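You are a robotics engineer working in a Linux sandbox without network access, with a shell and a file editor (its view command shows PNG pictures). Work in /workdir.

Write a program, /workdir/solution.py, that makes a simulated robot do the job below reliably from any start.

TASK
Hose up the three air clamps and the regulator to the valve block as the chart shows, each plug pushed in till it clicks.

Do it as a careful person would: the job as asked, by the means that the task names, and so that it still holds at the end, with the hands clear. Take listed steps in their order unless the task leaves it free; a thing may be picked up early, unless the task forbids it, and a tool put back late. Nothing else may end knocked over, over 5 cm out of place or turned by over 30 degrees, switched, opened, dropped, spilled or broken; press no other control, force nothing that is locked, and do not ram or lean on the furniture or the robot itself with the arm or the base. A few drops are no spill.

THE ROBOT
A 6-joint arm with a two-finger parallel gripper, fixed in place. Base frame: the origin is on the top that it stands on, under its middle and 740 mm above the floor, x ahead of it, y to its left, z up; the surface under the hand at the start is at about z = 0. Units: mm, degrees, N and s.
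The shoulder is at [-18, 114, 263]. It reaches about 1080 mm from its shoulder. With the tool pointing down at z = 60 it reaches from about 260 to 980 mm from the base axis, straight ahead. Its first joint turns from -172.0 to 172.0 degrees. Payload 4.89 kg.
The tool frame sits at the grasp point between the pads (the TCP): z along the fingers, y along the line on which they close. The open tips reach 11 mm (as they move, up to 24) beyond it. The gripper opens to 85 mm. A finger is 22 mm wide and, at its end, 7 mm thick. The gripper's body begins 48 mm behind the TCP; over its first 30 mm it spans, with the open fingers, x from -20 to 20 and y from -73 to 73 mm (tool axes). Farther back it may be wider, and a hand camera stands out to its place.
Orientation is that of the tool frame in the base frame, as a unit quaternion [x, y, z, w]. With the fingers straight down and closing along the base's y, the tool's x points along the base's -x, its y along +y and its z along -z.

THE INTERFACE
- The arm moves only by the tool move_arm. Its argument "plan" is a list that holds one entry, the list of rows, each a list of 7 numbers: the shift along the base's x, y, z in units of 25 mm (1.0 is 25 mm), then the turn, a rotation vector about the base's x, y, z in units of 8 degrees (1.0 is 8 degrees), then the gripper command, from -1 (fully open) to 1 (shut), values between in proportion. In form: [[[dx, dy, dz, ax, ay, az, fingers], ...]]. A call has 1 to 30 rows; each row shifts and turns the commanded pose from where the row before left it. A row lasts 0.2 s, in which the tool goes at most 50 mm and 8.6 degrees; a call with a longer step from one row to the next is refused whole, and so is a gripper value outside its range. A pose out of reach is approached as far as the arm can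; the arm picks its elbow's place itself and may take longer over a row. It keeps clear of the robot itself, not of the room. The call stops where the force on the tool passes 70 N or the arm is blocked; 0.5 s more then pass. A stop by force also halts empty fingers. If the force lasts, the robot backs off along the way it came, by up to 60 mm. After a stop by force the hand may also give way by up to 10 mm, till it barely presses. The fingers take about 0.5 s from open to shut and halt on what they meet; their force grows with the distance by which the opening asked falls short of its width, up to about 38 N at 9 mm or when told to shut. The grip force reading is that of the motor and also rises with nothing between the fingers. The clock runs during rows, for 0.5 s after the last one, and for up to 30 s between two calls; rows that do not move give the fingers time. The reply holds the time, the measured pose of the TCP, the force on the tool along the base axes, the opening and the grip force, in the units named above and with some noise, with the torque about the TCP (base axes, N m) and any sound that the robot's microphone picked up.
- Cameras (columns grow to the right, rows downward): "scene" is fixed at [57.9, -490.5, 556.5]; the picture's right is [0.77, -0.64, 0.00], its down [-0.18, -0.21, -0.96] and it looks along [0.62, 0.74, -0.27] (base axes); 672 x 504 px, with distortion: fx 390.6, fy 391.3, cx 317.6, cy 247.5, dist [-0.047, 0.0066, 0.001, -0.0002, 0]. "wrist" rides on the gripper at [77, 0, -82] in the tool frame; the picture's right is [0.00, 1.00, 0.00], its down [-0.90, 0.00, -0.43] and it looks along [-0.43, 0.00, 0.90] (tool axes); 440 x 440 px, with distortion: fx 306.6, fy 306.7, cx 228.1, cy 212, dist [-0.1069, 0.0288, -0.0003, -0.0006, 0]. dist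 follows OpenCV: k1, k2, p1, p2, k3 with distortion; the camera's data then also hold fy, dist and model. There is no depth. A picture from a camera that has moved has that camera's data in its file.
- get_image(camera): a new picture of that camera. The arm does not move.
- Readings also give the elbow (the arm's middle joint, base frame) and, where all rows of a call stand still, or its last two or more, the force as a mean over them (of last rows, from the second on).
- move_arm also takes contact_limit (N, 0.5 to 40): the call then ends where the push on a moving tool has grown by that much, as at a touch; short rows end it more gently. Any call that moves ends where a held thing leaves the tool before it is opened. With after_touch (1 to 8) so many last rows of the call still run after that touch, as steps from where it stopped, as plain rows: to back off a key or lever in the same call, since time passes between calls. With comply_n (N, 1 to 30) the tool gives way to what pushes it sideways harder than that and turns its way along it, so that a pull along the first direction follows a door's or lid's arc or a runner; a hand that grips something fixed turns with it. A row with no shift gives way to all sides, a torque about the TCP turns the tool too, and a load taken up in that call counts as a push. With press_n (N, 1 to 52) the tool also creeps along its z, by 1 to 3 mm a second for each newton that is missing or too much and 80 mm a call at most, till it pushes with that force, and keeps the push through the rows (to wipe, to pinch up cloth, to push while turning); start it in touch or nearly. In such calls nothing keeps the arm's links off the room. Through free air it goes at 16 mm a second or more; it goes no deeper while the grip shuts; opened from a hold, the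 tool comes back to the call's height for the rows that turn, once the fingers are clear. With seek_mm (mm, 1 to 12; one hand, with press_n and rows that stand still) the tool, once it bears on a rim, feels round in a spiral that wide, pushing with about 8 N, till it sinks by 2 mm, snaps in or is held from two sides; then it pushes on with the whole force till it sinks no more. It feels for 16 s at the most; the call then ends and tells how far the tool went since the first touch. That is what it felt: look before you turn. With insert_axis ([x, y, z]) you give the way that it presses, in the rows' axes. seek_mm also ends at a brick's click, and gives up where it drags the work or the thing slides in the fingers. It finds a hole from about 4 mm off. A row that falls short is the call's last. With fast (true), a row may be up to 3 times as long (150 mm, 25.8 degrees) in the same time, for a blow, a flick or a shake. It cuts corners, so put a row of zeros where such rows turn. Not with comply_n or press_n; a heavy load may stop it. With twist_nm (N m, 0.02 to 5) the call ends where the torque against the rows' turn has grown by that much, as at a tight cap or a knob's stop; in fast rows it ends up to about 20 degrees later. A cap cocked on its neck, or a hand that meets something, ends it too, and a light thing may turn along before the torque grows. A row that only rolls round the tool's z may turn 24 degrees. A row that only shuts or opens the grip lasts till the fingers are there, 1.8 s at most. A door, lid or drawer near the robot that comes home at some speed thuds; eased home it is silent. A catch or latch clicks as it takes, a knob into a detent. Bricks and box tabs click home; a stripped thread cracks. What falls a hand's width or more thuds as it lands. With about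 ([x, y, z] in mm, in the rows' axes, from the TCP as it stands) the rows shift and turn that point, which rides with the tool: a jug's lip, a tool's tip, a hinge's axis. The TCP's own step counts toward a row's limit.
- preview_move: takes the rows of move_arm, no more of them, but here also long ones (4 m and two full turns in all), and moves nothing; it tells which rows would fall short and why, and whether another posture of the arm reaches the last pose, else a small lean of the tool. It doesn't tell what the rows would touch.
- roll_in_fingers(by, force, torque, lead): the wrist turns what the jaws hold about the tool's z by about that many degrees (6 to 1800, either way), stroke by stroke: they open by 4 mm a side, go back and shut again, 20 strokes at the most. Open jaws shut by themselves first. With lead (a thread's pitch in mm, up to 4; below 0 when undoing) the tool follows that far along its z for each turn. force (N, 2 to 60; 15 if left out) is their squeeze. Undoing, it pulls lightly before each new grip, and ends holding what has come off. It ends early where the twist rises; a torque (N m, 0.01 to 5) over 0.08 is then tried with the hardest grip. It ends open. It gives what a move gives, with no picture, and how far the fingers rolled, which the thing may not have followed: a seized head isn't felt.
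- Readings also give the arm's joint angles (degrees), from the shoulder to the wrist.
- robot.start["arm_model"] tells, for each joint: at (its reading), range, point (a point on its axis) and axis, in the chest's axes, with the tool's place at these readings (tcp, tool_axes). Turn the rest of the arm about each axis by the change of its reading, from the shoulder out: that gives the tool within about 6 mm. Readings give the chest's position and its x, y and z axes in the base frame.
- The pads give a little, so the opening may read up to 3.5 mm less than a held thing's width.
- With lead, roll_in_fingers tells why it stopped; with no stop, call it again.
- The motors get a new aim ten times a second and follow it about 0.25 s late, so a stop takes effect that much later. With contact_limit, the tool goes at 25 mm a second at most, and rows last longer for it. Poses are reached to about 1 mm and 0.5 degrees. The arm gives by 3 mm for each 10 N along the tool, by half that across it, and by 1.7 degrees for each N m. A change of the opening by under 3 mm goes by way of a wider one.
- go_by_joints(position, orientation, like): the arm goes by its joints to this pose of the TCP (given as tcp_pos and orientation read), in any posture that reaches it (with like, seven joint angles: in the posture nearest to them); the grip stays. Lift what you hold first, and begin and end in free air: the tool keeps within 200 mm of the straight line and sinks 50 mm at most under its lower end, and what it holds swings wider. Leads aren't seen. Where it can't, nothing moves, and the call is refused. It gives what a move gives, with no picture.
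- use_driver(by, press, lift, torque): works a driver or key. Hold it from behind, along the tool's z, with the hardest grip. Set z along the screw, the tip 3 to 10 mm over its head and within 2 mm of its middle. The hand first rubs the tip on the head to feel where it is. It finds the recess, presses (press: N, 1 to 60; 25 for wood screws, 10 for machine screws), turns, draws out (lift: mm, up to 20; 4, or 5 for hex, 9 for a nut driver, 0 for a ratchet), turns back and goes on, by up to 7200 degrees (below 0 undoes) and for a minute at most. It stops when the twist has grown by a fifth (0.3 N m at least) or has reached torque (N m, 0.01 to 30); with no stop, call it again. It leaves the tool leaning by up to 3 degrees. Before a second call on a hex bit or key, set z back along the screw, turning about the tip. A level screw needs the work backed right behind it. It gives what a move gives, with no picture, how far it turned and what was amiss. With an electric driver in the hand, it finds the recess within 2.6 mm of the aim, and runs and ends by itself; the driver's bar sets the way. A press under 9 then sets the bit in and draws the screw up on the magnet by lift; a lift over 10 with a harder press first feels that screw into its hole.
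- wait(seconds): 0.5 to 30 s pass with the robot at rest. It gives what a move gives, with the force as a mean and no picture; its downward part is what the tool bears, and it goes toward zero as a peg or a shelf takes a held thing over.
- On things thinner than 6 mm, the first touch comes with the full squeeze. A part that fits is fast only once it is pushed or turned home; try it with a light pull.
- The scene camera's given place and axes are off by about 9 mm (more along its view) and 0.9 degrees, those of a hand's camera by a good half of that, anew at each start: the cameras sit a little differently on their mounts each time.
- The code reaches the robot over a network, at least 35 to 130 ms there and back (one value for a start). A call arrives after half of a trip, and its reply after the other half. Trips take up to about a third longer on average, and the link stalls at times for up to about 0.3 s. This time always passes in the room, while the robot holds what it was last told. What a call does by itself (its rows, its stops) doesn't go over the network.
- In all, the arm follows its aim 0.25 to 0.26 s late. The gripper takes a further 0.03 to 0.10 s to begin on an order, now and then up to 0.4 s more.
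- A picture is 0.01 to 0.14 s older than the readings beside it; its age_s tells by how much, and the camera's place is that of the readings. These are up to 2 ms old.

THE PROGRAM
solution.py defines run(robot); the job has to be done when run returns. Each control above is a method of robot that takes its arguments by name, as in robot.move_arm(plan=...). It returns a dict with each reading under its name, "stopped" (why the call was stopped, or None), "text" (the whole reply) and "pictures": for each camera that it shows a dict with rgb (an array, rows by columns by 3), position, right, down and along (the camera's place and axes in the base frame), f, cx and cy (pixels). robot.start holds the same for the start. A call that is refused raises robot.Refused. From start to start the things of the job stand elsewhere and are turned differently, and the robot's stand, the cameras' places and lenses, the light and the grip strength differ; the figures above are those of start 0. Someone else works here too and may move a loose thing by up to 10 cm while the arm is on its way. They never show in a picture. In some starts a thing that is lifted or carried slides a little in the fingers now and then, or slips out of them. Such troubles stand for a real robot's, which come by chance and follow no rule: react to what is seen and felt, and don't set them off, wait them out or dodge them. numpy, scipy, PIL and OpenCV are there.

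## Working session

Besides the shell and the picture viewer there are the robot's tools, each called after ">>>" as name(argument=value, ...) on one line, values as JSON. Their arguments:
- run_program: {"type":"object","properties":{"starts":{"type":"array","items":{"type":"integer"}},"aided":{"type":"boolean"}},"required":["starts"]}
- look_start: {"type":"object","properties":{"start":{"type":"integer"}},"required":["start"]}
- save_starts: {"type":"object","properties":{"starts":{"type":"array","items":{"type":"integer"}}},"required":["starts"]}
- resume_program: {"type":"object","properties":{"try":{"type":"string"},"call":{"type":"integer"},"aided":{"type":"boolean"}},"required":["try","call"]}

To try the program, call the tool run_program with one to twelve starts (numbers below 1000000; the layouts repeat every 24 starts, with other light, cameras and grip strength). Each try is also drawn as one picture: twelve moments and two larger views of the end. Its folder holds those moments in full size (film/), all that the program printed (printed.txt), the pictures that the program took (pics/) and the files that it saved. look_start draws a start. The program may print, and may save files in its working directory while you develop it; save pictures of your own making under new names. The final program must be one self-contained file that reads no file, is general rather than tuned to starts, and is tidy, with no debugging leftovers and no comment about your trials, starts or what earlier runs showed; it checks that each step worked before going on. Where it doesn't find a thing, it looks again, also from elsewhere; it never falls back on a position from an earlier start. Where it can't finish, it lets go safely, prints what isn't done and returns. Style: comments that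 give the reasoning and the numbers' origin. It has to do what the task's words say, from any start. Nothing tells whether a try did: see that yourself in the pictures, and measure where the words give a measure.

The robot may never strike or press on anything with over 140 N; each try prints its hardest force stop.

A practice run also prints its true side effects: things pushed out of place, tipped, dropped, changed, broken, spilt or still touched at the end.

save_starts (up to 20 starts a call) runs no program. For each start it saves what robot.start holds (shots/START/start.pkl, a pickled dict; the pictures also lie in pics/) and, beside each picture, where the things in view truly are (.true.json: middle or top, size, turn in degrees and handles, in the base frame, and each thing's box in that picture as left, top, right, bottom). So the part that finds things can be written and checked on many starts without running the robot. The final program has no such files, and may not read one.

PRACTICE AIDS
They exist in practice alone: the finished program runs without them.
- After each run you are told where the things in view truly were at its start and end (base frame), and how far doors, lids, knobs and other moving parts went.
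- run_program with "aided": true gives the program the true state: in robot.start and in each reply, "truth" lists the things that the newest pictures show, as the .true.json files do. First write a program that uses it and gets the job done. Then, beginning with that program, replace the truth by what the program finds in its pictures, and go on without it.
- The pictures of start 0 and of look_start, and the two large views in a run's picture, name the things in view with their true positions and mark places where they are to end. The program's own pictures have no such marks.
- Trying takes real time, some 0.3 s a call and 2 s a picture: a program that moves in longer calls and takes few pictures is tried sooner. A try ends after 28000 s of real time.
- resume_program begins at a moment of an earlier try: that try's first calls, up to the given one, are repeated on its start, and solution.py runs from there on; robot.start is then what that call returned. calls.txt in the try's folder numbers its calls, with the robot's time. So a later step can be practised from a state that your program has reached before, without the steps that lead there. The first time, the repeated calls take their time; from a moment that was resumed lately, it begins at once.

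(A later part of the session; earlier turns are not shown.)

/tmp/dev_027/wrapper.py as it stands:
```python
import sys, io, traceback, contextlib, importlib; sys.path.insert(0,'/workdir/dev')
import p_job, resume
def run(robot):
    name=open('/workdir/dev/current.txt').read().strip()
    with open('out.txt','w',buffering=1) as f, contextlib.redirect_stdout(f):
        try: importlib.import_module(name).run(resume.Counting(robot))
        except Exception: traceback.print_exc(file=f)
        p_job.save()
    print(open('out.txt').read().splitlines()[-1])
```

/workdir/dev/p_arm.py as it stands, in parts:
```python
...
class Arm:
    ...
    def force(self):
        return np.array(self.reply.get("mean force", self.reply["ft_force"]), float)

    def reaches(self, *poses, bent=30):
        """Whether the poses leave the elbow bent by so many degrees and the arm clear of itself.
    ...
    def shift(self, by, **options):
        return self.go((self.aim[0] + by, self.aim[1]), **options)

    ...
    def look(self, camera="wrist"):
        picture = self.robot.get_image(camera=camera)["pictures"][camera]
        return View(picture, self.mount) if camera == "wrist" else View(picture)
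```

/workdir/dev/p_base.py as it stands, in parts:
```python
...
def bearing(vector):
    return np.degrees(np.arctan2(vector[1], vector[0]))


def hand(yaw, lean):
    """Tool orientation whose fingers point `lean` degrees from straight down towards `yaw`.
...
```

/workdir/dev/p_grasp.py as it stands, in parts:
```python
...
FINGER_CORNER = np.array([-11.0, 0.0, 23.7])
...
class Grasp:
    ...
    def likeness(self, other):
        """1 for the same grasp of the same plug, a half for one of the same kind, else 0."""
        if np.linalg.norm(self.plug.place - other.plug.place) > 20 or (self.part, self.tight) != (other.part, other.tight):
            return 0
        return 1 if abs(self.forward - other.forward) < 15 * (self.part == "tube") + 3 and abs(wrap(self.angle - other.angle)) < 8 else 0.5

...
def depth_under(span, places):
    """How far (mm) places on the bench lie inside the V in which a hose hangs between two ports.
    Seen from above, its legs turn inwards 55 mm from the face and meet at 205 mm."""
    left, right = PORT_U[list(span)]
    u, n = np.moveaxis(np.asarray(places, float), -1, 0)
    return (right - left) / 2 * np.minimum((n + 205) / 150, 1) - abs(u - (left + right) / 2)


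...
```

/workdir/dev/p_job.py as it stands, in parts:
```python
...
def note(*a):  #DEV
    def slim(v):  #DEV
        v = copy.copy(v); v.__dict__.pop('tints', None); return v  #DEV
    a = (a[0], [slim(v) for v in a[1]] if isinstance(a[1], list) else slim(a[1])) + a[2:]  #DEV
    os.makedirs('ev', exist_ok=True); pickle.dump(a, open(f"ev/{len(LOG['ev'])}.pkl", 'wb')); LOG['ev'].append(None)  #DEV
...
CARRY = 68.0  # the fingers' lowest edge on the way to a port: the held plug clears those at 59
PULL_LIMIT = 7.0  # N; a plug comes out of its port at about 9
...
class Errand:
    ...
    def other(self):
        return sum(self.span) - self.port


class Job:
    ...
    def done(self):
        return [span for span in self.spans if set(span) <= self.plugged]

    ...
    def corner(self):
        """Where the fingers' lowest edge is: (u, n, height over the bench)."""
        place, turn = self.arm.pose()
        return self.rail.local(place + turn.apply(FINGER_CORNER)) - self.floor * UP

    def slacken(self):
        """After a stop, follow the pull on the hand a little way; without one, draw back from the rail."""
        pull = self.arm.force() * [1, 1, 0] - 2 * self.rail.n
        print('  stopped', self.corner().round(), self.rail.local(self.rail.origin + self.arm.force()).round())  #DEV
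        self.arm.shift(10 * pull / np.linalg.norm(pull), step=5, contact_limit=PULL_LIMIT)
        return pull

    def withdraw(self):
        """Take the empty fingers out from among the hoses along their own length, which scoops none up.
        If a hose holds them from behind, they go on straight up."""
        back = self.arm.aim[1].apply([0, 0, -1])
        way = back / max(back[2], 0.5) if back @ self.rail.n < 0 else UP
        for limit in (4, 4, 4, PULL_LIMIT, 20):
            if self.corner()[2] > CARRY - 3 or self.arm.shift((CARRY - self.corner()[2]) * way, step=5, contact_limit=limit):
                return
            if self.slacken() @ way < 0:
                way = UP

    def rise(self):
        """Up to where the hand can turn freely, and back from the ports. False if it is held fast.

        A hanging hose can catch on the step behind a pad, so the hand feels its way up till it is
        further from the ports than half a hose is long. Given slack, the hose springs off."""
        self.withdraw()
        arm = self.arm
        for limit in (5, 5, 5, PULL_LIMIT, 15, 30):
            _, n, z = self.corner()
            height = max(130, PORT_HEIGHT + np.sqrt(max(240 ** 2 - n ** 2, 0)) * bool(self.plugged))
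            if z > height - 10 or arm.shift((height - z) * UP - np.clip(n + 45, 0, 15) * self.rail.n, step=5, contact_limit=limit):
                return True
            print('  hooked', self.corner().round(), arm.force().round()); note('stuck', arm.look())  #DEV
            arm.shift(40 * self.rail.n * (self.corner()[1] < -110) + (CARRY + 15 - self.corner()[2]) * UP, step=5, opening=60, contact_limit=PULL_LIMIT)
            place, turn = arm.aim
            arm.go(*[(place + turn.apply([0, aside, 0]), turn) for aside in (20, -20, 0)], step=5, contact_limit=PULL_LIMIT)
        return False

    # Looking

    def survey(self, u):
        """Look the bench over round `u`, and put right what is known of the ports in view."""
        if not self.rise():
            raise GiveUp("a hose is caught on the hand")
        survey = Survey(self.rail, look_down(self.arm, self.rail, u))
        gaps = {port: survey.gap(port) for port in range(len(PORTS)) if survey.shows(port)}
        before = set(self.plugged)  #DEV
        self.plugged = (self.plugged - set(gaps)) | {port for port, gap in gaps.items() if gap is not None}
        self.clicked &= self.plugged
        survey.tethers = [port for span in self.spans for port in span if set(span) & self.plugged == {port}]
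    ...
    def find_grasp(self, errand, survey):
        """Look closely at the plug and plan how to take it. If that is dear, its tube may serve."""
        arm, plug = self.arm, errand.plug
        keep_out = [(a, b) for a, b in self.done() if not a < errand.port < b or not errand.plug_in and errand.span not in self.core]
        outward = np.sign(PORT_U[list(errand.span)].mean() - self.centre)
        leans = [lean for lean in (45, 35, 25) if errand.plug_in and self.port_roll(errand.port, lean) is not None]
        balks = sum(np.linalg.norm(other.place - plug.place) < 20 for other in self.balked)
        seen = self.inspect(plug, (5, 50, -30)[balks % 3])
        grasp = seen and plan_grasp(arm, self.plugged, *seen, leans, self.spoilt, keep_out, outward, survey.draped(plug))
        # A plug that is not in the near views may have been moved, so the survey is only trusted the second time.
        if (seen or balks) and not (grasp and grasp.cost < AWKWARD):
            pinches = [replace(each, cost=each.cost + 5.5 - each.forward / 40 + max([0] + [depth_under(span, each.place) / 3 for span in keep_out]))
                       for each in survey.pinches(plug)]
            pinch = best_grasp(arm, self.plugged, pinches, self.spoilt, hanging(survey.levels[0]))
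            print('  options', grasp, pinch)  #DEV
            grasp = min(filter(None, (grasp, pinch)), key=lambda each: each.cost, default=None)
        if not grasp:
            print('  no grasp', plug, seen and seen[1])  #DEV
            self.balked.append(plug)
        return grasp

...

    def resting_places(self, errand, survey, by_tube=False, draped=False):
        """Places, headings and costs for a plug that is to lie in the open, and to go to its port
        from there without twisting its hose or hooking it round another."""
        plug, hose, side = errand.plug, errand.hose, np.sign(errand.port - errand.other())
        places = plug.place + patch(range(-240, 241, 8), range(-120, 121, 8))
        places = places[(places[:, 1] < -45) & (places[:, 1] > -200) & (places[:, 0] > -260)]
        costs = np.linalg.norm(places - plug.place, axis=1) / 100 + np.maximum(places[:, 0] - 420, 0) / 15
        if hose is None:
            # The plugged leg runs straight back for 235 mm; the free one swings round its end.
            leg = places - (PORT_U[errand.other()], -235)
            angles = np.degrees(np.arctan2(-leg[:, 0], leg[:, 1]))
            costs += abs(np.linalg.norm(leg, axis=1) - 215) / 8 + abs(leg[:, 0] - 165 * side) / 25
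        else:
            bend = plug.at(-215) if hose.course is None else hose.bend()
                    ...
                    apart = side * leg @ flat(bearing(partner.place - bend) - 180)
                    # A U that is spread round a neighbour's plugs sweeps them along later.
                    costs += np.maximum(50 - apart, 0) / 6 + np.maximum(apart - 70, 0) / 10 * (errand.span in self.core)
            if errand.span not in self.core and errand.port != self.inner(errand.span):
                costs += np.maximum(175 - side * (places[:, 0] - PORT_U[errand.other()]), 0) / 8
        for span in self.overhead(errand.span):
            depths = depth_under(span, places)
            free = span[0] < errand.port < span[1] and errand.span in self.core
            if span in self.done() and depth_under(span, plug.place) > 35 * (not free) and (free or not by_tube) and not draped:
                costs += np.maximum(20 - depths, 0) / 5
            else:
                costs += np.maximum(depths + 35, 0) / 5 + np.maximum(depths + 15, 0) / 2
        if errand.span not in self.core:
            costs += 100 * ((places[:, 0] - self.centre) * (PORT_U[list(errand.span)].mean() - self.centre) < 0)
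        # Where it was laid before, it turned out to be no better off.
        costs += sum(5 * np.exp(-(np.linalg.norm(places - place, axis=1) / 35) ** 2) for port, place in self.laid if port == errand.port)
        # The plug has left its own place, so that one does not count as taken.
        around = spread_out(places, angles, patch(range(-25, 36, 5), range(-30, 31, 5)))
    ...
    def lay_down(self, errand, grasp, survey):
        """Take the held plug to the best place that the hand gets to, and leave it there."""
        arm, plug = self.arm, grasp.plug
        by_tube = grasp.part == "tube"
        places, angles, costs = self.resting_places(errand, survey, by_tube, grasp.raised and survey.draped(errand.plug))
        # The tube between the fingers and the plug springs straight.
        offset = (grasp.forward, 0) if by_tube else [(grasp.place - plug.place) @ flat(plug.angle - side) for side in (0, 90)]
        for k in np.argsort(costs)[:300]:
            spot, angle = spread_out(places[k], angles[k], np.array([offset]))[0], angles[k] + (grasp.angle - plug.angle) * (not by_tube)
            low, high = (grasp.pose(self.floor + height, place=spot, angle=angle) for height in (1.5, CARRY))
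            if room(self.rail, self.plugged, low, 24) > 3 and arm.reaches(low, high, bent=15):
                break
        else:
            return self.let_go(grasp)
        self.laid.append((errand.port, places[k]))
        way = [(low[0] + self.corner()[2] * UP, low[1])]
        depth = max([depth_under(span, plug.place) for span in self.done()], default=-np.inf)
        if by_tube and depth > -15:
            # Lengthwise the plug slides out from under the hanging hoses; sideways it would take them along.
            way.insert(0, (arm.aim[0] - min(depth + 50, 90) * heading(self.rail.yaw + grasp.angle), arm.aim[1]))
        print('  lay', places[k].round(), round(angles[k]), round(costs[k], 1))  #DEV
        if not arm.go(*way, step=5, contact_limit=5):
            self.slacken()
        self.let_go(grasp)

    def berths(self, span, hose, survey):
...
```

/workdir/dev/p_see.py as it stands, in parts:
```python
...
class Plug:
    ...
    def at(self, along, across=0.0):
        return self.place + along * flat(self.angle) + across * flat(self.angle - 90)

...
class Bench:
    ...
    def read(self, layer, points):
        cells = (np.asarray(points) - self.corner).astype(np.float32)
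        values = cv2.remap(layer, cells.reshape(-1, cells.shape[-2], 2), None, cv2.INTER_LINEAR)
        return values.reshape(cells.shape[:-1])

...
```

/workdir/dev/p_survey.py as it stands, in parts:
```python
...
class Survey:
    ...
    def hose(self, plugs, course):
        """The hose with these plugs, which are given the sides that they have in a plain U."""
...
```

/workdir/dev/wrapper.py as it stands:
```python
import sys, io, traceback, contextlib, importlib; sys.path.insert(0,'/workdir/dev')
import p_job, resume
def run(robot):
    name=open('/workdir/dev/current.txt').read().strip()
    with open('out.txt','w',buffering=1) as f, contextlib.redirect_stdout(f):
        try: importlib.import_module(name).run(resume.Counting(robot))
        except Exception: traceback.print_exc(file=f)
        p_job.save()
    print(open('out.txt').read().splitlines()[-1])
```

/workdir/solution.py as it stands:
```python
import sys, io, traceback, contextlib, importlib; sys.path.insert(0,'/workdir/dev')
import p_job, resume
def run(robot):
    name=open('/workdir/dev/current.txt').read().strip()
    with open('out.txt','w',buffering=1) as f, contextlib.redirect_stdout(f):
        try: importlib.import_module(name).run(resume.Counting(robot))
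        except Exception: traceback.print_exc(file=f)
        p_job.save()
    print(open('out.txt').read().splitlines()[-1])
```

```bash
cd /workdir/dev; for f in p_job p_grasp p_survey; do cp $f.py bak/${f}_031.py; done; python3 - <<'E'
import re
s=open('p_job.py').read()
a=s.index('    def withdraw(self):'); b=s.index('    # Looking')
s=s[:a]+'''    def withdraw(self):
        """Take the empty fingers out from among the hoses along their own length, which scoops none up.
        If a hose holds them from behind, or the arm is too short for that, they go straight up."""
        arm = self.arm
        back = arm.aim[1].apply([0, 0, -1])
        way = back / max(back[2], 0.5)
        if back @ self.rail.n > 0 or not arm.reaches((arm.aim[0] + (CARRY - self.corner()[2]) * way, arm.aim[1]), bent=12):
            way = UP
        for limit in (4, 4, 4, PULL_LIMIT, 20):
            if self.corner()[2] > CARRY - 3 or arm.shift((CARRY - self.corner()[2]) * way, step=5, contact_limit=limit):
                return
            if self.slacken() @ way < 0:
                way = UP

    def aloft(self, u, n, height, turn):
        """The pose that has the fingers' lowest edge there. Where that is out of reach, the hand is
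        turned to face the rail and brought nearer to the robot, as far as is needed."""
        to_face = (hand(self.rail.yaw, 40) * turn.inv()).as_rotvec()
        for nearer, share in product((0, 50, 100), (0, 0.25, 0.5, 1)):
            eased = Rotation.from_rotvec(share * to_face) * turn
            pose = self.rail.at(u - nearer, n, self.floor + height) - eased.apply(FINGER_CORNER), eased
            if self.arm.reaches(pose, bent=15):
                return pose
        return self.rail.at(u, n, self.floor + height) - turn.apply(FINGER_CORNER), turn

    def shake_off(self):
        """Give slack to a hose that hangs on the fingers, point them straight down and waggle them.
        That is done 100 mm in front of the ports, where the camera clears the clamps."""
        arm = self.arm
        u, n, _ = self.corner()
        back = np.clip(-100, n - 100, n + 40)
        place, turn = self.aloft(u, back, CARRY + 15, hand(bearing(arm.aim[1].apply([0, 1, 0])) + 90, 0))
        if arm.go(self.aloft(u, back, CARRY + 15, arm.aim[1]), step=5, opening=60, contact_limit=PULL_LIMIT):
            arm.go(*[(place + turn.apply([0, aside, 0]), turn) for aside in (0, 20, -20, 0)], step=5, contact_limit=PULL_LIMIT)

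    def rise(self):
        """Up to where the hand can turn freely, and back from the ports. False if it is held fast.

        A hanging hose can catch on the leaning fingers or on the step behind a pad, so the hand feels
        its way up till it is further from the ports than half a hose is long."""
        self.withdraw()
        arm = self.arm
        for limit in (5, 5, 5, PULL_LIMIT, 15, 30):
            u, n, z = self.corner()
            height = max(130, PORT_HEIGHT + np.sqrt(max(240 ** 2 - n ** 2, 0)) * bool(self.plugged))
            if z > height - 10 or arm.go(self.aloft(u, n - np.clip(n + 45, 0, 15), height, arm.aim[1]), step=5, contact_limit=limit):
                return True
            print('  hooked', self.corner().round(), arm.force().round(), str(arm.reply['stopped'])[:60]); note('stuck', arm.look())  #DEV
            self.shake_off()
        # What leaves no pull on the hand is not a hose.
        return np.linalg.norm(arm.force()) < 2

'''+s[b:]
s=s.replace('''    def resting_places(self, errand, survey, by_tube=False, draped=False):''','''    def resting_places(self, errand, survey, grasp=None):''')
s=s.replace('''np.sign(errand.port - errand.other())
        places =''','''np.sign(errand.port - errand.other())
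        by_tube, draped = grasp and grasp.part == "tube", grasp and grasp.raised and survey.draped(plug)
        places =''')
s=s.replace('''            if span in self.done() and depth_under(span, plug.place) > 35 * (not free) and (free or not by_tube) and not draped:
''','''            # Fingers that stand deep inside a hanging hose cannot take the plug out under it.
            inside = depth_under(span, plug.place) > 0 if free else depth_under(span, grasp.place if by_tube else plug.place) > 35
            if span in self.done() and inside and not draped:
''')
s=s.replace('''self.resting_places(errand, survey, by_tube, grasp.raised and survey.draped(errand.plug))''','''self.resting_places(errand, survey, grasp)''')
s=s.replace('''        depth = max([depth_under(span, plug.place) for span in self.done()], default=-np.inf)
        if by_tube''','''        depth = max([depth_under(span, plug.place) for span in self.done() if depth_under(span, places[k]) < 0], default=-np.inf)
        if by_tube''')
s=s.replace('''        if not arm.go(*way, step=5, contact_limit=5):
            self.slacken()
''','''        if not arm.go(*way, step=5, contact_limit=5):
            self.spoilt.append(grasp)
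            self.slacken()
''')
s=s.replace('''max([0] + [depth_under(span, each.place) / 3 for span in keep_out]))''','''max([0] + [min(depth_under(span, each.place) / 3, 10) for span in keep_out]))''')
open('p_job.py','w').write(s)
s=open('p_grasp.py').read()
s=s.replace('''        if np.linalg.norm(self.plug.place - other.plug.place) > 20 or (self.part, self.tight) != (other.part, other.tight):
            return 0
        return 1 if abs(self.forward - other.forward) < 15 * (self.part == "tube") + 3 and''','''        apart = abs(self.forward - other.forward)
        if np.linalg.norm(self.plug.place - other.plug.place) > 20 or (self.part, self.tight) != (other.part, other.tight) or apart > 60:
            return 0
        return 1 if apart < 15 * (self.part == "tube") + 3 and''')
open('p_grasp.py','w').write(s)
E
diff bak/p_job_031.py p_job.py | grep -c '^>'; cat t_sm2.py; grep -h hooked /workdir/runs/02[5-9]*/out.txt /workdir/runs/03*/out.txt | wc -l;  grep -c hooked /workdir/runs/02[5-9]*/out.txt /workdir/runs/03*/out.txt | grep -v ':0'
```

```text
45
from ev import *
import types, resume, time
for run,i,span in [('028_start203',25,(9,13)),('028_start203',29,(9,13)),('028_start203',55,(1,6)),('028_start203',78,(0,3)),('028_start208',28,(8,12)),('028_start208',29,(8,12)),('028_start209',27,(8,12)),('028_start209',69,(9,13)),('028_start192',73,(2,7)),('028_start192',8,(2,7))]:
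    l=events(run); robot=types.SimpleNamespace(start=dict(l['start']))
    job=resume.job_at(robot,run,plugged=l['ev'][i][2])
    sv=Survey(job.rail,l['ev'][i][1])
    sv.tethers=[port for span in job.spans for port in span if set(span) & job.plugged == {port}]
    hose=min(sv.hoses(PORT_COLOUR[span[0]]),key=lambda h:abs(h.place()[0]-job.lane(span)))
    job.pick=lambda g:None
    hs=[] if hose.course is None else [int(sv.tube_height(hose.plugs[0].colour,hose.course[k:k+10],60.)) for k in range(0,80,10)]
    print(run,i,hose,round(hose.axis),len(hose.plugs)==2 and [(e.plug,e.port,e.plug_in) for e in job.next_errands(hose,span,job.inner(span),sv,True)])
    for pl,port in zip(hose.plugs,span):
        p,a,c=job.resting_places(Errand(pl,span,port,hose,False),sv); k=c.argmin(); print('   ->',p[k].round(),a[k].round(),c[k].round(1),end='')
    print()
66
/workdir/runs/028_start192/out.txt:4
/workdir/runs/028_start207/out.txt:2
/workdir/runs/028_start209/out.txt:2
/workdir/runs/030_start11/out.txt:1
/workdir/runs/031_start216/out.txt:2
/workdir/runs/031_start228/out.txt:3
/workdir/runs/031_start230/out.txt:9
/workdir/runs/031_start232/out.txt:12
/workdir/runs/031_start233/out.txt:8
/workdir/runs/031_start240/out.txt:2
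/workdir/runs/031_start251/out.txt:1
/workdir/runs/031_start256/out.txt:12
/workdir/runs/031_start257/out.txt:8
```

```bash
cd /workdir/dev; python3 - <<'E'
s=open('p_job.py').read()
s=s.replace('''        if arm.go(self.aloft(u, back, CARRY + 15, arm.aim[1]), step=5, opening=60, contact_limit=PULL_LIMIT):
            arm.go(*[(place + turn.apply([0, aside, 0]), turn) for aside in (0, 20, -20, 0)], step=5, contact_limit=PULL_LIMIT)
''','''        slack = self.aloft(u, back, CARRY + 15, arm.aim[1])
        arm.go(slack, step=5, opening=60, contact_limit=PULL_LIMIT)
        arm.go(slack, *[(place + turn.apply([0, aside, 0]), turn) for aside in (0, 20, -20, 0)], step=5, contact_limit=PULL_LIMIT)
''')
open('p_job.py','w').write(s)
E
python3 t_sm2.py | tail -4 | cut -c1-200; cat current.txt; diff wrapper.py ../solution.py; df -h /workdir | tail -1
```

```text
   -> [ 89. -49.] 1.0 18.4   -> [ 175. -192.] -26.0 31.3
  crossed [y(38,-174,72|0.98), y(56,-148,47|0.98)] 30.0 19.0
028_start192 8 [y(56,-148,47|0.98), y(38,-174,72|0.98)]X1 59 [(y(38,-174,72|0.98), 7, False), (y(56,-148,47|0.98), 2, False)]
   -> [ -64. -180.] 44.0 2.2   -> [  6. -62.] 29.0 3.5
p_job
/dev/vda        252G  9.0G   73G  12% /
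```

>>> run_program(starts=[281,280,276,275,264,278,279,265,266,267,268,269])

```text
start 281: the program ran to its end; ended at 2092 s after 1494 calls; force stops 0; side effects: none; picture: runs/032_start281/film.png
truly, at the start (base frame, mm): red air hose middle [215.0, -255.0, 4.0]; red hose plug middle [186.0, -129.0, 8.0], turned 2.0 degrees; red hose plug middle [233.0, -128.0, 8.0], turned 2.0 degrees; blue air hose middle [366.0, -330.0, 4.0]; blue hose plug middle [325.0, -208.0, 8.0], turned 8.0 degrees; blue hose plug middle [372.0, -202.0, 8.0], turned 8.0 degrees; yellow air hose middle [449.0, -282.0, 4.0]; yellow hose plug middle [441.0, -153.0, 8.0], turned -7.0 degrees; yellow hose plug middle [487.0, -158.0, 8.0], turned -7.0 degrees; blue air hose middle [576.0, -244.0, 4.0]; blue hose plug middle [554.0, -117.0, 8.0], turned 0.0 degrees; blue hose plug middle [601.0, -117.0, 8.0], turned 0.0 degrees; yellow air hose middle [752.0, -259.0, 19.0]; yellow hose plug middle [667.0, -166.0, 9.0], turned -122.0 degrees; yellow hose plug middle [690.0, -151.0, 8.0], turned -150.0 degrees; blue air hose middle [814.0, -297.0, 19.0]
truly, at the end (base frame, mm): red air hose middle [215.0, -255.0, 4.0]; red hose plug middle [186.0, -129.0, 8.0], turned 2.0 degrees; red hose plug middle [233.0, -128.0, 8.0], turned 2.0 degrees; blue air hose middle [366.0, -330.0, 4.0]; blue hose plug middle [325.0, -208.0, 8.0], turned 8.0 degrees; blue hose plug middle [372.0, -202.0, 8.0], turned 8.0 degrees; yellow air hose middle [449.0, -282.0, 4.0]; yellow hose plug middle [441.0, -153.0, 8.0], turned -7.0 degrees; yellow hose plug middle [487.0, -158.0, 8.0], turned -7.0 degrees; blue air hose middle [599.0, -177.0, 32.0]; blue hose plug middle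 [478.0, -69.0, 50.0], turned 1.0 degrees; blue hose plug middle [727.0, -69.0, 50.0], turned -1.0 degrees; yellow air hose middle [677.0, -332.0, -9.0]; yellow hose plug middle [671.0, -365.0, -169.0], turned 94.0 degrees; yellow hose plug middle [617.0, -186.0, 8.0], turned 35.0 degrees; blue air hose middle [637.0, -203.0, 32.0]
numpy.exceptions.AxisError: axis -1 is out of bounds for array of dimension 0

start 280: the program ran to its end; ended at 1260 s after 696 calls; force stops 0; side effects: none; picture: runs/032_start280/film.png
truly, at the start (base frame, mm): red air hose middle [383.0, 216.0, 4.0]; red hose plug middle [268.0, 156.0, 8.0], turned 107.0 degrees; red hose plug middle [254.0, 201.0, 8.0], turned 107.0 degrees; blue air hose middle [445.0, 374.0, 4.0]; blue hose plug middle [320.0, 341.0, 8.0], turned 94.0 degrees; blue hose plug middle [317.0, 384.0, 8.0], turned 97.0 degrees; yellow air hose middle [378.0, 404.0, 7.0]; yellow hose plug middle [257.0, 374.0, 10.0], turned -68.0 degrees; yellow hose plug middle [254.0, 406.0, 8.0], turned -96.0 degrees; blue air hose middle [360.0, 466.0, 6.0]; blue hose plug middle [237.0, 495.0, 8.0], turned 66.0 degrees; blue hose plug middle [245.0, 524.0, 8.0], turned 72.0 degrees; yellow air hose middle [383.0, 666.0, 8.0]; yellow hose plug middle [317.0, 561.0, 9.0], turned -27.0 degrees; yellow hose plug middle [280.0, 592.0, 8.0], turned -56.0 degrees; blue air hose middle [350.0, 682.0, 12.0]
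truly, at the end (base frame, mm): red air hose middle [289.0, 300.0, 42.0]; red hose plug middle [169.0, 205.0, 50.0], turned 90.0 degrees; red hose plug middle [169.0, 392.0, 50.0], turned 90.0 degrees; blue air hose middle [285.0, 396.0, 42.0]; blue hose plug middle [169.0, 287.0, 50.0], turned 90.0 degrees; blue hose plug middle [169.0, 500.0, 50.0], turned 90.0 degrees; yellow air hose middle [284.0, 429.0, 38.0]; yellow hose plug middle [169.0, 536.0, 50.0], turned -91.0 degrees; yellow hose plug middle [169.0, 323.0, 50.0], turned -89.0 degrees; blue air hose middle [278.0, 551.0, 31.0]; blue hose plug middle [169.0, 428.0, 50.0], turned 91.0 degrees; blue hose plug middle [169.0, 677.0, 50.0], turned 89.0 degrees; yellow air hose middle [277.0, 600.0, 31.0]; yellow hose plug middle [169.0, 713.0, 50.0], turned -90.0 degrees; yellow hose plug middle [169.0, 465.0, 50.0], turned -88.0 degrees; blue air hose middle [275.0, 662.0, 42.0]
RESULT 14 1260.3 []

start 276: the program ran to its end; ended at 1362 s after 733 calls; force stops 0; side effects: none; picture: runs/032_start276/film.png
truly, at the start (base frame, mm): red air hose middle [370.0, 103.0, 4.0]; red hose plug middle [243.0, 131.0, 8.0], turned 67.0 degrees; red hose plug middle [262.0, 174.0, 8.0], turned 67.0 degrees; blue air hose middle [382.0, 285.0, 6.0]; blue hose plug middle [264.0, 241.0, 9.0], turned -64.0 degrees; blue hose plug middle [259.0, 280.0, 8.0], turned -94.0 degrees; yellow air hose middle [366.0, 350.0, 6.0]; yellow hose plug middle [239.0, 342.0, 8.0], turned 83.0 degrees; yellow hose plug middle [240.0, 384.0, 8.0], turned 84.0 degrees; blue air hose middle [337.0, 444.0, 4.0]; blue hose plug middle [216.0, 489.0, 8.0], turned 59.0 degrees; blue hose plug middle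 [241.0, 529.0, 8.0], turned 59.0 degrees; yellow air hose middle [360.0, 690.0, 13.0]; yellow hose plug middle [277.0, 596.0, 9.0], turned -35.0 degrees; yellow hose plug middle [253.0, 624.0, 9.0], turned -62.0 degrees; blue air hose middle [351.0, 629.0, 8.0]
truly, at the end (base frame, mm): red air hose middle [289.0, 299.0, 43.0]; red hose plug middle [169.0, 205.0, 50.0], turned 90.0 degrees; red hose plug middle [169.0, 392.0, 50.0], turned 90.0 degrees; blue air hose middle [285.0, 392.0, 42.0]; blue hose plug middle [169.0, 500.0, 50.0], turned -90.0 degrees; blue hose plug middle [169.0, 287.0, 50.0], turned -89.0 degrees; yellow air hose middle [285.0, 429.0, 38.0]; yellow hose plug middle [169.0, 323.0, 50.0], turned 91.0 degrees; yellow hose plug middle [169.0, 536.0, 50.0], turned 89.0 degrees; blue air hose middle [279.0, 552.0, 34.0]; blue hose plug middle [169.0, 428.0, 50.0], turned 91.0 degrees; blue hose plug middle [169.0, 677.0, 50.0], turned 89.0 degrees; yellow air hose middle [278.0, 586.0, 35.0]; yellow hose plug middle [169.0, 713.0, 50.0], turned -92.0 degrees; yellow hose plug middle [169.0, 464.0, 50.0], turned -90.0 degrees; blue air hose middle [285.0, 672.0, 36.0]
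RESULT 14 1361.9 []

start 275: the program ran to its end; ended at 1380 s after 773 calls; force stops 0; side effects: none; picture: runs/032_start275/film.png
truly, at the start (base frame, mm): red air hose middle [281.0, -301.0, 9.0]; red hose plug middle [169.0, -236.0, 8.0], turned 50.0 degrees; red hose plug middle [192.0, -211.0, 8.0], turned 54.0 degrees; blue air hose middle [307.0, -291.0, 6.0]; blue hose plug middle [264.0, -175.0, 9.0], turned -153.0 degrees; blue hose plug middle [292.0, -165.0, 8.0], turned -178.0 degrees; yellow air hose middle [442.0, -292.0, 4.0]; yellow hose plug middle [411.0, -167.0, 8.0], turned 4.0 degrees; yellow hose plug middle [458.0, -164.0, 8.0], turned 3.0 degrees; blue air hose middle [529.0, -277.0, 4.0]; blue hose plug middle [546.0, -148.0, 8.0], turned -18.0 degrees; blue hose plug middle [590.0, -164.0, 8.0], turned -18.0 degrees; yellow air hose middle [646.0, -268.0, 4.0]; yellow hose plug middle [645.0, -139.0, 8.0], turned -10.0 degrees; yellow hose plug middle [692.0, -147.0, 8.0], turned -10.0 degrees; blue air hose middle [826.0, -269.0, 14.0]
truly, at the end (base frame, mm): red air hose middle [362.0, -187.0, 41.0]; red hose plug middle [255.0, -69.0, 50.0], turned 0.0 degrees; red hose plug middle [442.0, -69.0, 50.0], turned 0.0 degrees; blue air hose middle [448.0, -168.0, 42.0]; blue hose plug middle [550.0, -69.0, 50.0], turned 179.0 degrees; blue hose plug middle [337.0, -69.0, 50.0], turned -179.0 degrees; yellow air hose middle [480.0, -183.0, 32.0]; yellow hose plug middle [373.0, -69.0, 50.0], turned 1.0 degrees; yellow hose plug middle [586.0, -69.0, 50.0], turned -1.0 degrees; blue air hose middle [603.0, -178.0, 31.0]; blue hose plug middle [478.0, -69.0, 50.0], turned 1.0 degrees; blue hose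 plug middle [727.0, -69.0, 50.0], turned -1.0 degrees; yellow air hose middle [637.0, -178.0, 33.0]; yellow hose plug middle [514.0, -69.0, 50.0], turned 1.0 degrees; yellow hose plug middle [762.0, -69.0, 50.0], turned -1.0 degrees; blue air hose middle [722.0, -184.0, 33.0]
RESULT 14 1380.0 ['thud']

start 264: the program ran to its end; ended at 1384 s after 769 calls; force stops 0; side effects: none; picture: runs/032_start264/film.png
truly, at the start (base frame, mm): red air hose middle [436.0, 129.0, 4.0]; red hose plug middle [317.0, 179.0, 8.0], turned 56.0 degrees; red hose plug middle [343.0, 219.0, 8.0], turned 56.0 degrees; blue air hose middle [407.0, 268.0, 4.0]; blue hose plug middle [278.0, 277.0, 8.0], turned 75.0 degrees; blue hose plug middle [290.0, 323.0, 8.0], turned 75.0 degrees; yellow air hose middle [424.0, 596.0, 17.0]; yellow hose plug middle [381.0, 477.0, 10.0], turned -16.0 degrees; yellow hose plug middle [356.0, 493.0, 10.0], turned -39.0 degrees; blue air hose middle [401.0, 471.0, 4.0]; blue hose plug middle [285.0, 529.0, 8.0], turned 54.0 degrees; blue hose plug middle [312.0, 564.0, 8.0], turned 54.0 degrees; yellow air hose middle [403.0, 668.0, 4.0]; yellow hose plug middle [285.0, 620.0, 8.0], turned 101.0 degrees; yellow hose plug middle [272.0, 664.0, 8.0], turned 101.0 degrees; blue air hose middle [467.0, 678.0, 10.0]
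truly, at the end (base frame, mm): red air hose middle [337.0, 351.0, 37.0]; red hose plug middle [218.0, 256.0, 50.0], turned 92.0 degrees; red hose plug middle [218.0, 442.0, 50.0], turned 90.0 degrees; blue air hose middle [332.0, 455.0, 38.0]; blue hose plug middle [218.0, 338.0, 50.0], turned 92.0 degrees; blue hose plug middle [218.0, 550.0, 50.0], turned 90.0 degrees; yellow air hose middle [332.0, 470.0, 38.0]; yellow hose plug middle [218.0, 586.0, 50.0], turned -91.0 degrees; yellow hose plug middle [218.0, 373.0, 50.0], turned -90.0 degrees; blue air hose middle [310.0, 601.0, 41.0]; blue hose plug middle [218.0, 478.0, 50.0], turned 91.0 degrees; blue hose plug middle [218.0, 727.0, 50.0], turned 90.0 degrees; yellow air hose middle [326.0, 633.0, 31.0]; yellow hose plug middle [218.0, 514.0, 50.0], turned 91.0 degrees; yellow hose plug middle [218.0, 763.0, 50.0], turned 89.0 degrees; blue air hose middle [334.0, 723.0, 36.0]
RESULT 14 1383.9 []

start 278: the program ran to its end; ended at 1541 s after 835 calls; force stops 0; side effects: none; picture: runs/032_start278/film.png
truly, at the start (base frame, mm): red air hose middle [449.0, 163.0, 4.0]; red hose plug middle [325.0, 199.0, 8.0], turned 64.0 degrees; red hose plug middle [341.0, 232.0, 8.0], turned 68.0 degrees; blue air hose middle [389.0, 286.0, 4.0]; blue hose plug middle [268.0, 322.0, 8.0], turned 62.0 degrees; blue hose plug middle [284.0, 364.0, 8.0], turned 62.0 degrees; yellow air hose middle [468.0, 482.0, 4.0]; yellow hose plug middle [345.0, 443.0, 8.0], turned 97.0 degrees; yellow hose plug middle [339.0, 490.0, 8.0], turned 97.0 degrees; blue air hose middle [410.0, 598.0, 4.0]; blue hose plug middle [291.0, 549.0, 8.0], turned 102.0 degrees; blue hose plug middle [281.0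, 595.0, 8.0], turned 102.0 degrees; yellow air hose middle [407.0, 692.0, 11.0]; yellow hose plug middle [289.0, 649.0, 9.0], turned -64.0 degrees; yellow hose plug middle [283.0, 676.0, 8.0], turned -89.0 degrees; blue air hose middle [407.0, 720.0, 5.0]
truly, at the end (base frame, mm): red air hose middle [337.0, 350.0, 40.0]; red hose plug middle [218.0, 255.0, 50.0], turned 91.0 degrees; red hose plug middle [218.0, 442.0, 50.0], turned 90.0 degrees; blue air hose middle [334.0, 445.0, 38.0]; blue hose plug middle [218.0, 338.0, 50.0], turned 91.0 degrees; blue hose plug middle [218.0, 550.0, 50.0], turned 89.0 degrees; yellow air hose middle [331.0, 486.0, 31.0]; yellow hose plug middle [218.0, 374.0, 50.0], turned 91.0 degrees; yellow hose plug middle [218.0, 586.0, 50.0], turned 90.0 degrees; blue air hose middle [326.0, 602.0, 31.0]; blue hose plug middle [218.0, 478.0, 50.0], turned 91.0 degrees; yellow air hose middle [314.0, 641.0, 37.0]; yellow hose plug middle [218.0, 515.0, 50.0], turned -89.0 degrees; blue air hose middle [316.0, 709.0, 48.0]; blue hose plug middle [218.0, 622.0, 50.0], turned -90.0 degrees; yellow air hose middle [334.0, 756.0, 58.0]
RESULT 14 1541.3 []

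start 279: the program ran to its end; ended at 1363 s after 769 calls; force stops 0; side effects: none; picture: runs/032_start279/film.png
truly, at the start (base frame, mm): red air hose middle [470.0, 341.0, 9.0]; red hose plug middle [353.0, 283.0, 8.0], turned 105.0 degrees; red hose plug middle [341.0, 338.0, 9.0], turned 103.0 degrees; blue air hose middle [396.0, 338.0, 10.0]; blue hose plug middle [271.0, 333.0, 8.0], turned 81.0 degrees; blue hose plug middle [276.0, 380.0, 8.0], turned 82.0 degrees; yellow air hose middle [436.0, 433.0, 4.0]; yellow hose plug middle [307.0, 427.0, 8.0], turned 82.0 degrees; yellow hose plug middle [313.0, 474.0, 8.0], turned 82.0 degrees; blue air hose middle [430.0, 582.0, 4.0]; blue hose plug middle [308.0, 540.0, 8.0], turned 99.0 degrees; blue hose plug middle [301.0, 587.0, 8.0], turned 99.0 degrees; yellow air hose middle [410.0, 703.0, 16.0]; yellow hose plug middle [300.0, 641.0, 8.0], turned 109.0 degrees; yellow hose plug middle [284.0, 685.0, 8.0], turned 109.0 degrees; blue air hose middle [474.0, 679.0, 4.0]
truly, at the end (base frame, mm): red air hose middle [339.0, 349.0, 44.0]; red hose plug middle [219.0, 255.0, 50.0], turned 91.0 degrees; red hose plug middle [219.0, 442.0, 50.0], turned 90.0 degrees; blue air hose middle [333.0, 442.0, 38.0]; blue hose plug middle [219.0, 337.0, 50.0], turned 91.0 degrees; blue hose plug middle [220.0, 549.0, 50.0], turned 89.0 degrees; yellow air hose middle [329.0, 457.0, 41.0]; yellow hose plug middle [219.0, 373.0, 50.0], turned 91.0 degrees; yellow hose plug middle [220.0, 585.0, 50.0], turned 89.0 degrees; blue air hose middle [328.0, 602.0, 32.0]; blue hose plug middle [219.0, 478.0, 50.0], turned 91.0 degrees; blue hose plug middle [219.0, 727.0, 50.0], turned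 89.0 degrees; yellow air hose middle [330.0, 638.0, 37.0]; yellow hose plug middle [219.0, 514.0, 50.0], turned 91.0 degrees; yellow hose plug middle [219.0, 763.0, 50.0], turned 89.0 degrees; blue air hose middle [336.0, 724.0, 40.0]
RESULT 14 1363.3 []

start 265: the program ran to its end; ended at 1486 s after 802 calls; force stops 0; side effects: none; picture: runs/032_start265/film.png
truly, at the start (base frame, mm): red air hose middle [264.0, -391.0, 4.0]; red hose plug middle [226.0, -267.0, 8.0], turned 6.0 degrees; red hose plug middle [273.0, -262.0, 8.0], turned 6.0 degrees; blue air hose middle [408.0, -378.0, 6.0]; blue hose plug middle [340.0, -271.0, 8.0], turned 22.0 degrees; blue hose plug middle [363.0, -260.0, 8.0], turned 31.0 degrees; yellow air hose middle [450.0, -351.0, 6.0]; yellow hose plug middle [448.0, -223.0, 8.0], turned -9.0 degrees; yellow hose plug middle [491.0, -229.0, 8.0], turned -9.0 degrees; blue air hose middle [573.0, -294.0, 4.0]; blue hose plug middle [544.0, -168.0, 8.0], turned 2.0 degrees; blue hose plug middle [591.0, -166.0, 8.0], turned 2.0 degrees; yellow air hose middle [635.0, -332.0, 6.0]; yellow hose plug middle [634.0, -201.0, 8.0], turned -8.0 degrees; yellow hose plug middle [659.0, -210.0, 8.0], turned 2.0 degrees; blue air hose middle [702.0, -300.0, 6.0]
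truly, at the end (base frame, mm): red air hose middle [349.0, -238.0, 39.0]; red hose plug middle [255.0, -119.0, 50.0], turned 0.0 degrees; red hose plug middle [442.0, -119.0, 50.0], turned 0.0 degrees; blue air hose middle [444.0, -235.0, 37.0]; blue hose plug middle [337.0, -119.0, 50.0], turned 1.0 degrees; blue hose plug middle [550.0, -119.0, 50.0], turned 0.0 degrees; yellow air hose middle [474.0, -235.0, 34.0]; yellow hose plug middle [373.0, -119.0, 50.0], turned 1.0 degrees; yellow hose plug middle [586.0, -119.0, 50.0], turned -1.0 degrees; blue air hose middle [603.0, -227.0, 29.0]; blue hose plug middle [478.0, -119.0, 50.0], turned 1.0 degrees; blue hose plug middle [727.0, -119.0, 50.0], turned -1.0 degrees; yellow air hose middle [635.0, -225.0, 27.0]; yellow hose plug middle [514.0, -119.0, 50.0], turned 1.0 degrees; yellow hose plug middle [763.0, -119.0, 50.0], turned -1.0 degrees; blue air hose middle [724.0, -234.0, 27.0]
RESULT 14 1485.8 []

start 266: the program ran to its end; ended at 1466 s after 803 calls; force stops 0; side effects: none; picture: runs/032_start266/film.png
truly, at the start (base frame, mm): red air hose middle [233.0, -376.0, 10.0]; red hose plug middle [266.0, -254.0, 8.0], turned 168.0 degrees; red hose plug middle [315.0, -282.0, 8.0], turned 136.0 degrees; blue air hose middle [306.0, -338.0, 4.0]; blue hose plug middle [324.0, -210.0, 8.0], turned -20.0 degrees; blue hose plug middle [370.0, -225.0, 8.0], turned -18.0 degrees; yellow air hose middle [492.0, -368.0, 4.0]; yellow hose plug middle [446.0, -247.0, 8.0], turned 10.0 degrees; yellow hose plug middle [492.0, -239.0, 8.0], turned 10.0 degrees; blue air hose middle [579.0, -325.0, 4.0]; blue hose plug middle [548.0, -200.0, 8.0], turned 4.0 degrees; blue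 hose plug middle [595.0, -196.0, 8.0], turned 3.0 degrees; yellow air hose middle [654.0, -358.0, 4.0]; yellow hose plug middle [636.0, -228.0, 8.0], turned -3.0 degrees; yellow hose plug middle [684.0, -233.0, 8.0], turned -2.0 degrees; blue air hose middle [838.0, -344.0, 4.0]
truly, at the end (base frame, mm): red air hose middle [350.0, -238.0, 36.0]; red hose plug middle [255.0, -119.0, 50.0], turned 0.0 degrees; red hose plug middle [442.0, -120.0, 50.0], turned 0.0 degrees; blue air hose middle [447.0, -235.0, 36.0]; blue hose plug middle [337.0, -119.0, 50.0], turned 1.0 degrees; blue hose plug middle [550.0, -120.0, 50.0], turned -1.0 degrees; yellow air hose middle [483.0, -235.0, 35.0]; yellow hose plug middle [373.0, -119.0, 50.0], turned 1.0 degrees; yellow hose plug middle [586.0, -120.0, 50.0], turned 0.0 degrees; blue air hose middle [602.0, -228.0, 29.0]; blue hose plug middle [478.0, -119.0, 50.0], turned 1.0 degrees; blue hose plug middle [727.0, -119.0, 50.0], turned -1.0 degrees; yellow air hose middle [637.0, -228.0, 31.0]; yellow hose plug middle [514.0, -119.0, 50.0], turned 1.0 degrees; yellow hose plug middle [762.0, -120.0, 50.0], turned -2.0 degrees; blue air hose middle [723.0, -235.0, 33.0]
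RESULT 14 1466.4 []

start 267: the program ran to its end; ended at 1341 s after 723 calls; force stops 0; side effects: none; picture: runs/032_start267/film.png
truly, at the start (base frame, mm): red air hose middle [385.0, 217.0, 4.0]; red hose plug middle [258.0, 192.0, 8.0], turned 91.0 degrees; red hose plug middle [258.0, 239.0, 8.0], turned 91.0 degrees; blue air hose middle [393.0, 390.0, 20.0]; blue hose plug middle [289.0, 316.0, 9.0], turned 107.0 degrees; blue hose plug middle [275.0, 345.0, 8.0], turned 116.0 degrees; yellow air hose middle [400.0, 426.0, 12.0]; yellow hose plug middle [275.0, 434.0, 9.0], turned -87.0 degrees; yellow hose plug middle [279.0, 457.0, 10.0], turned -111.0 degrees; blue air hose middle [388.0, 543.0, 4.0]; blue hose plug middle [267.0, 499.0, 8.0], turned 99.0 degrees; blue hose plug middle [259.0, 545.0, 8.0], turned 99.0 degrees; yellow air hose middle [453.0, 672.0, 8.0]; yellow hose plug middle [333.0, 623.0, 8.0], turned 103.0 degrees; yellow hose plug middle [328.0, 656.0, 8.0], turned 108.0 degrees; blue air hose middle [436.0, 683.0, 7.0]
truly, at the end (base frame, mm): red air hose middle [338.0, 349.0, 41.0]; red hose plug middle [219.0, 255.0, 50.0], turned 90.0 degrees; red hose plug middle [219.0, 442.0, 50.0], turned 90.0 degrees; blue air hose middle [334.0, 452.0, 38.0]; blue hose plug middle [219.0, 337.0, 50.0], turned 91.0 degrees; blue hose plug middle [219.0, 550.0, 50.0], turned 90.0 degrees; yellow air hose middle [333.0, 468.0, 38.0]; yellow hose plug middle [219.0, 586.0, 50.0], turned -91.0 degrees; yellow hose plug middle [219.0, 373.0, 50.0], turned -90.0 degrees; blue air hose middle [329.0, 602.0, 32.0]; blue hose plug middle [220.0, 478.0, 50.0], turned 91.0 degrees; blue hose plug middle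 [220.0, 726.0, 50.0], turned 89.0 degrees; yellow air hose middle [328.0, 640.0, 31.0]; yellow hose plug middle [219.0, 514.0, 50.0], turned 91.0 degrees; blue air hose middle [336.0, 724.0, 40.0]; blue hose plug middle [219.0, 826.0, 50.0], turned -92.0 degrees
RESULT 14 1340.8 []

start 268: the program ran to its end; ended at 1744 s after 988 calls; force stops 0; side effects: none; picture: runs/032_start268/film.png
truly, at the start (base frame, mm): red air hose middle [524.0, 272.0, 6.0]; red hose plug middle [419.0, 179.0, 8.0], turned 120.0 degrees; red hose plug middle [389.0, 309.0, 8.0], turned 87.0 degrees; blue air hose middle [411.0, 306.0, 4.0]; blue hose plug middle [280.0, 292.0, 8.0], turned 86.0 degrees; blue hose plug middle [289.0, 341.0, 8.0], turned 88.0 degrees; yellow air hose middle [387.0, 435.0, 4.0]; yellow hose plug middle [258.0, 442.0, 8.0], turned 76.0 degrees; yellow hose plug middle [270.0, 488.0, 8.0], turned 76.0 degrees; blue air hose middle [408.0, 642.0, 6.0]; blue hose plug middle [313.0, 555.0, 8.0], turned 123.0 degrees; blue hose plug middle [293.0, 586.0, 8.0], turned 125.0 degrees; yellow air hose middle [420.0, 689.0, 6.0]; yellow hose plug middle [293.0, 668.0, 8.0], turned 90.0 degrees; yellow hose plug middle [294.0, 708.0, 8.0], turned 92.0 degrees; blue air hose middle [393.0, 803.0, 4.0]
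truly, at the end (base frame, mm): red air hose middle [338.0, 349.0, 36.0]; red hose plug middle [219.0, 255.0, 50.0], turned 91.0 degrees; red hose plug middle [219.0, 442.0, 50.0], turned 89.0 degrees; blue air hose middle [333.0, 446.0, 31.0]; blue hose plug middle [219.0, 337.0, 50.0], turned 91.0 degrees; blue hose plug middle [219.0, 550.0, 50.0], turned 90.0 degrees; yellow air hose middle [330.0, 491.0, 34.0]; yellow hose plug middle [220.0, 373.0, 50.0], turned 91.0 degrees; yellow hose plug middle [219.0, 586.0, 50.0], turned 90.0 degrees; blue air hose middle [324.0, 606.0, 28.0]; blue hose plug middle [220.0, 478.0, 50.0], turned 90.0 degrees; blue hose plug middle [219.0, 727.0, 50.0], turned 89.0 degrees; yellow air hose middle [327.0, 634.0, 28.0]; yellow hose plug middle [219.0, 514.0, 50.0], turned 91.0 degrees; blue air hose middle [336.0, 724.0, 35.0]; blue hose plug middle [219.0, 622.0, 50.0], turned 91.0 degrees
RESULT 14 1744.0 []

start 269: the program ran to its end; ended at 1115 s after 615 calls; force stops 0; side effects: none; picture: runs/032_start269/film.png
truly, at the start (base frame, mm): red air hose middle [372.0, 136.0, 4.0]; red hose plug middle [248.0, 172.0, 8.0], turned 64.0 degrees; red hose plug middle [269.0, 214.0, 8.0], turned 64.0 degrees; blue air hose middle [423.0, 345.0, 4.0]; blue hose plug middle [300.0, 303.0, 8.0], turned 98.0 degrees; blue hose plug middle [294.0, 350.0, 8.0], turned 98.0 degrees; yellow air hose middle [458.0, 439.0, 4.0]; yellow hose plug middle [329.0, 448.0, 8.0], turned 75.0 degrees; yellow hose plug middle [341.0, 494.0, 8.0], turned 75.0 degrees; blue air hose middle [387.0, 543.0, 4.0]; blue hose plug middle [262.0, 512.0, 8.0], turned 93.0 degrees; blue hose plug middle [259.0,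 559.0, 8.0], turned 93.0 degrees; yellow air hose middle [417.0, 632.0, 4.0]; yellow hose plug middle [289.0, 645.0, 8.0], turned 74.0 degrees; yellow hose plug middle [302.0, 690.0, 8.0], turned 74.0 degrees; blue air hose middle [401.0, 749.0, 4.0]
truly, at the end (base frame, mm): red air hose middle [338.0, 349.0, 39.0]; red hose plug middle [219.0, 256.0, 50.0], turned 90.0 degrees; red hose plug middle [219.0, 443.0, 50.0], turned 90.0 degrees; blue air hose middle [335.0, 445.0, 37.0]; blue hose plug middle [219.0, 338.0, 50.0], turned 91.0 degrees; blue hose plug middle [219.0, 551.0, 50.0], turned 89.0 degrees; yellow air hose middle [334.0, 481.0, 35.0]; yellow hose plug middle [219.0, 374.0, 50.0], turned 91.0 degrees; yellow hose plug middle [219.0, 587.0, 50.0], turned 89.0 degrees; blue air hose middle [328.0, 603.0, 32.0]; blue hose plug middle [219.0, 479.0, 50.0], turned 91.0 degrees; yellow air hose middle [327.0, 636.0, 29.0]; yellow hose plug middle [219.0, 515.0, 50.0], turned 91.0 degrees; blue air hose middle [336.0, 725.0, 36.0]; blue hose plug middle [219.0, 623.0, 50.0], turned 91.0 degrees; yellow air hose middle [336.0, 761.0, 39.0]
RESULT 14 1115.2 []
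```

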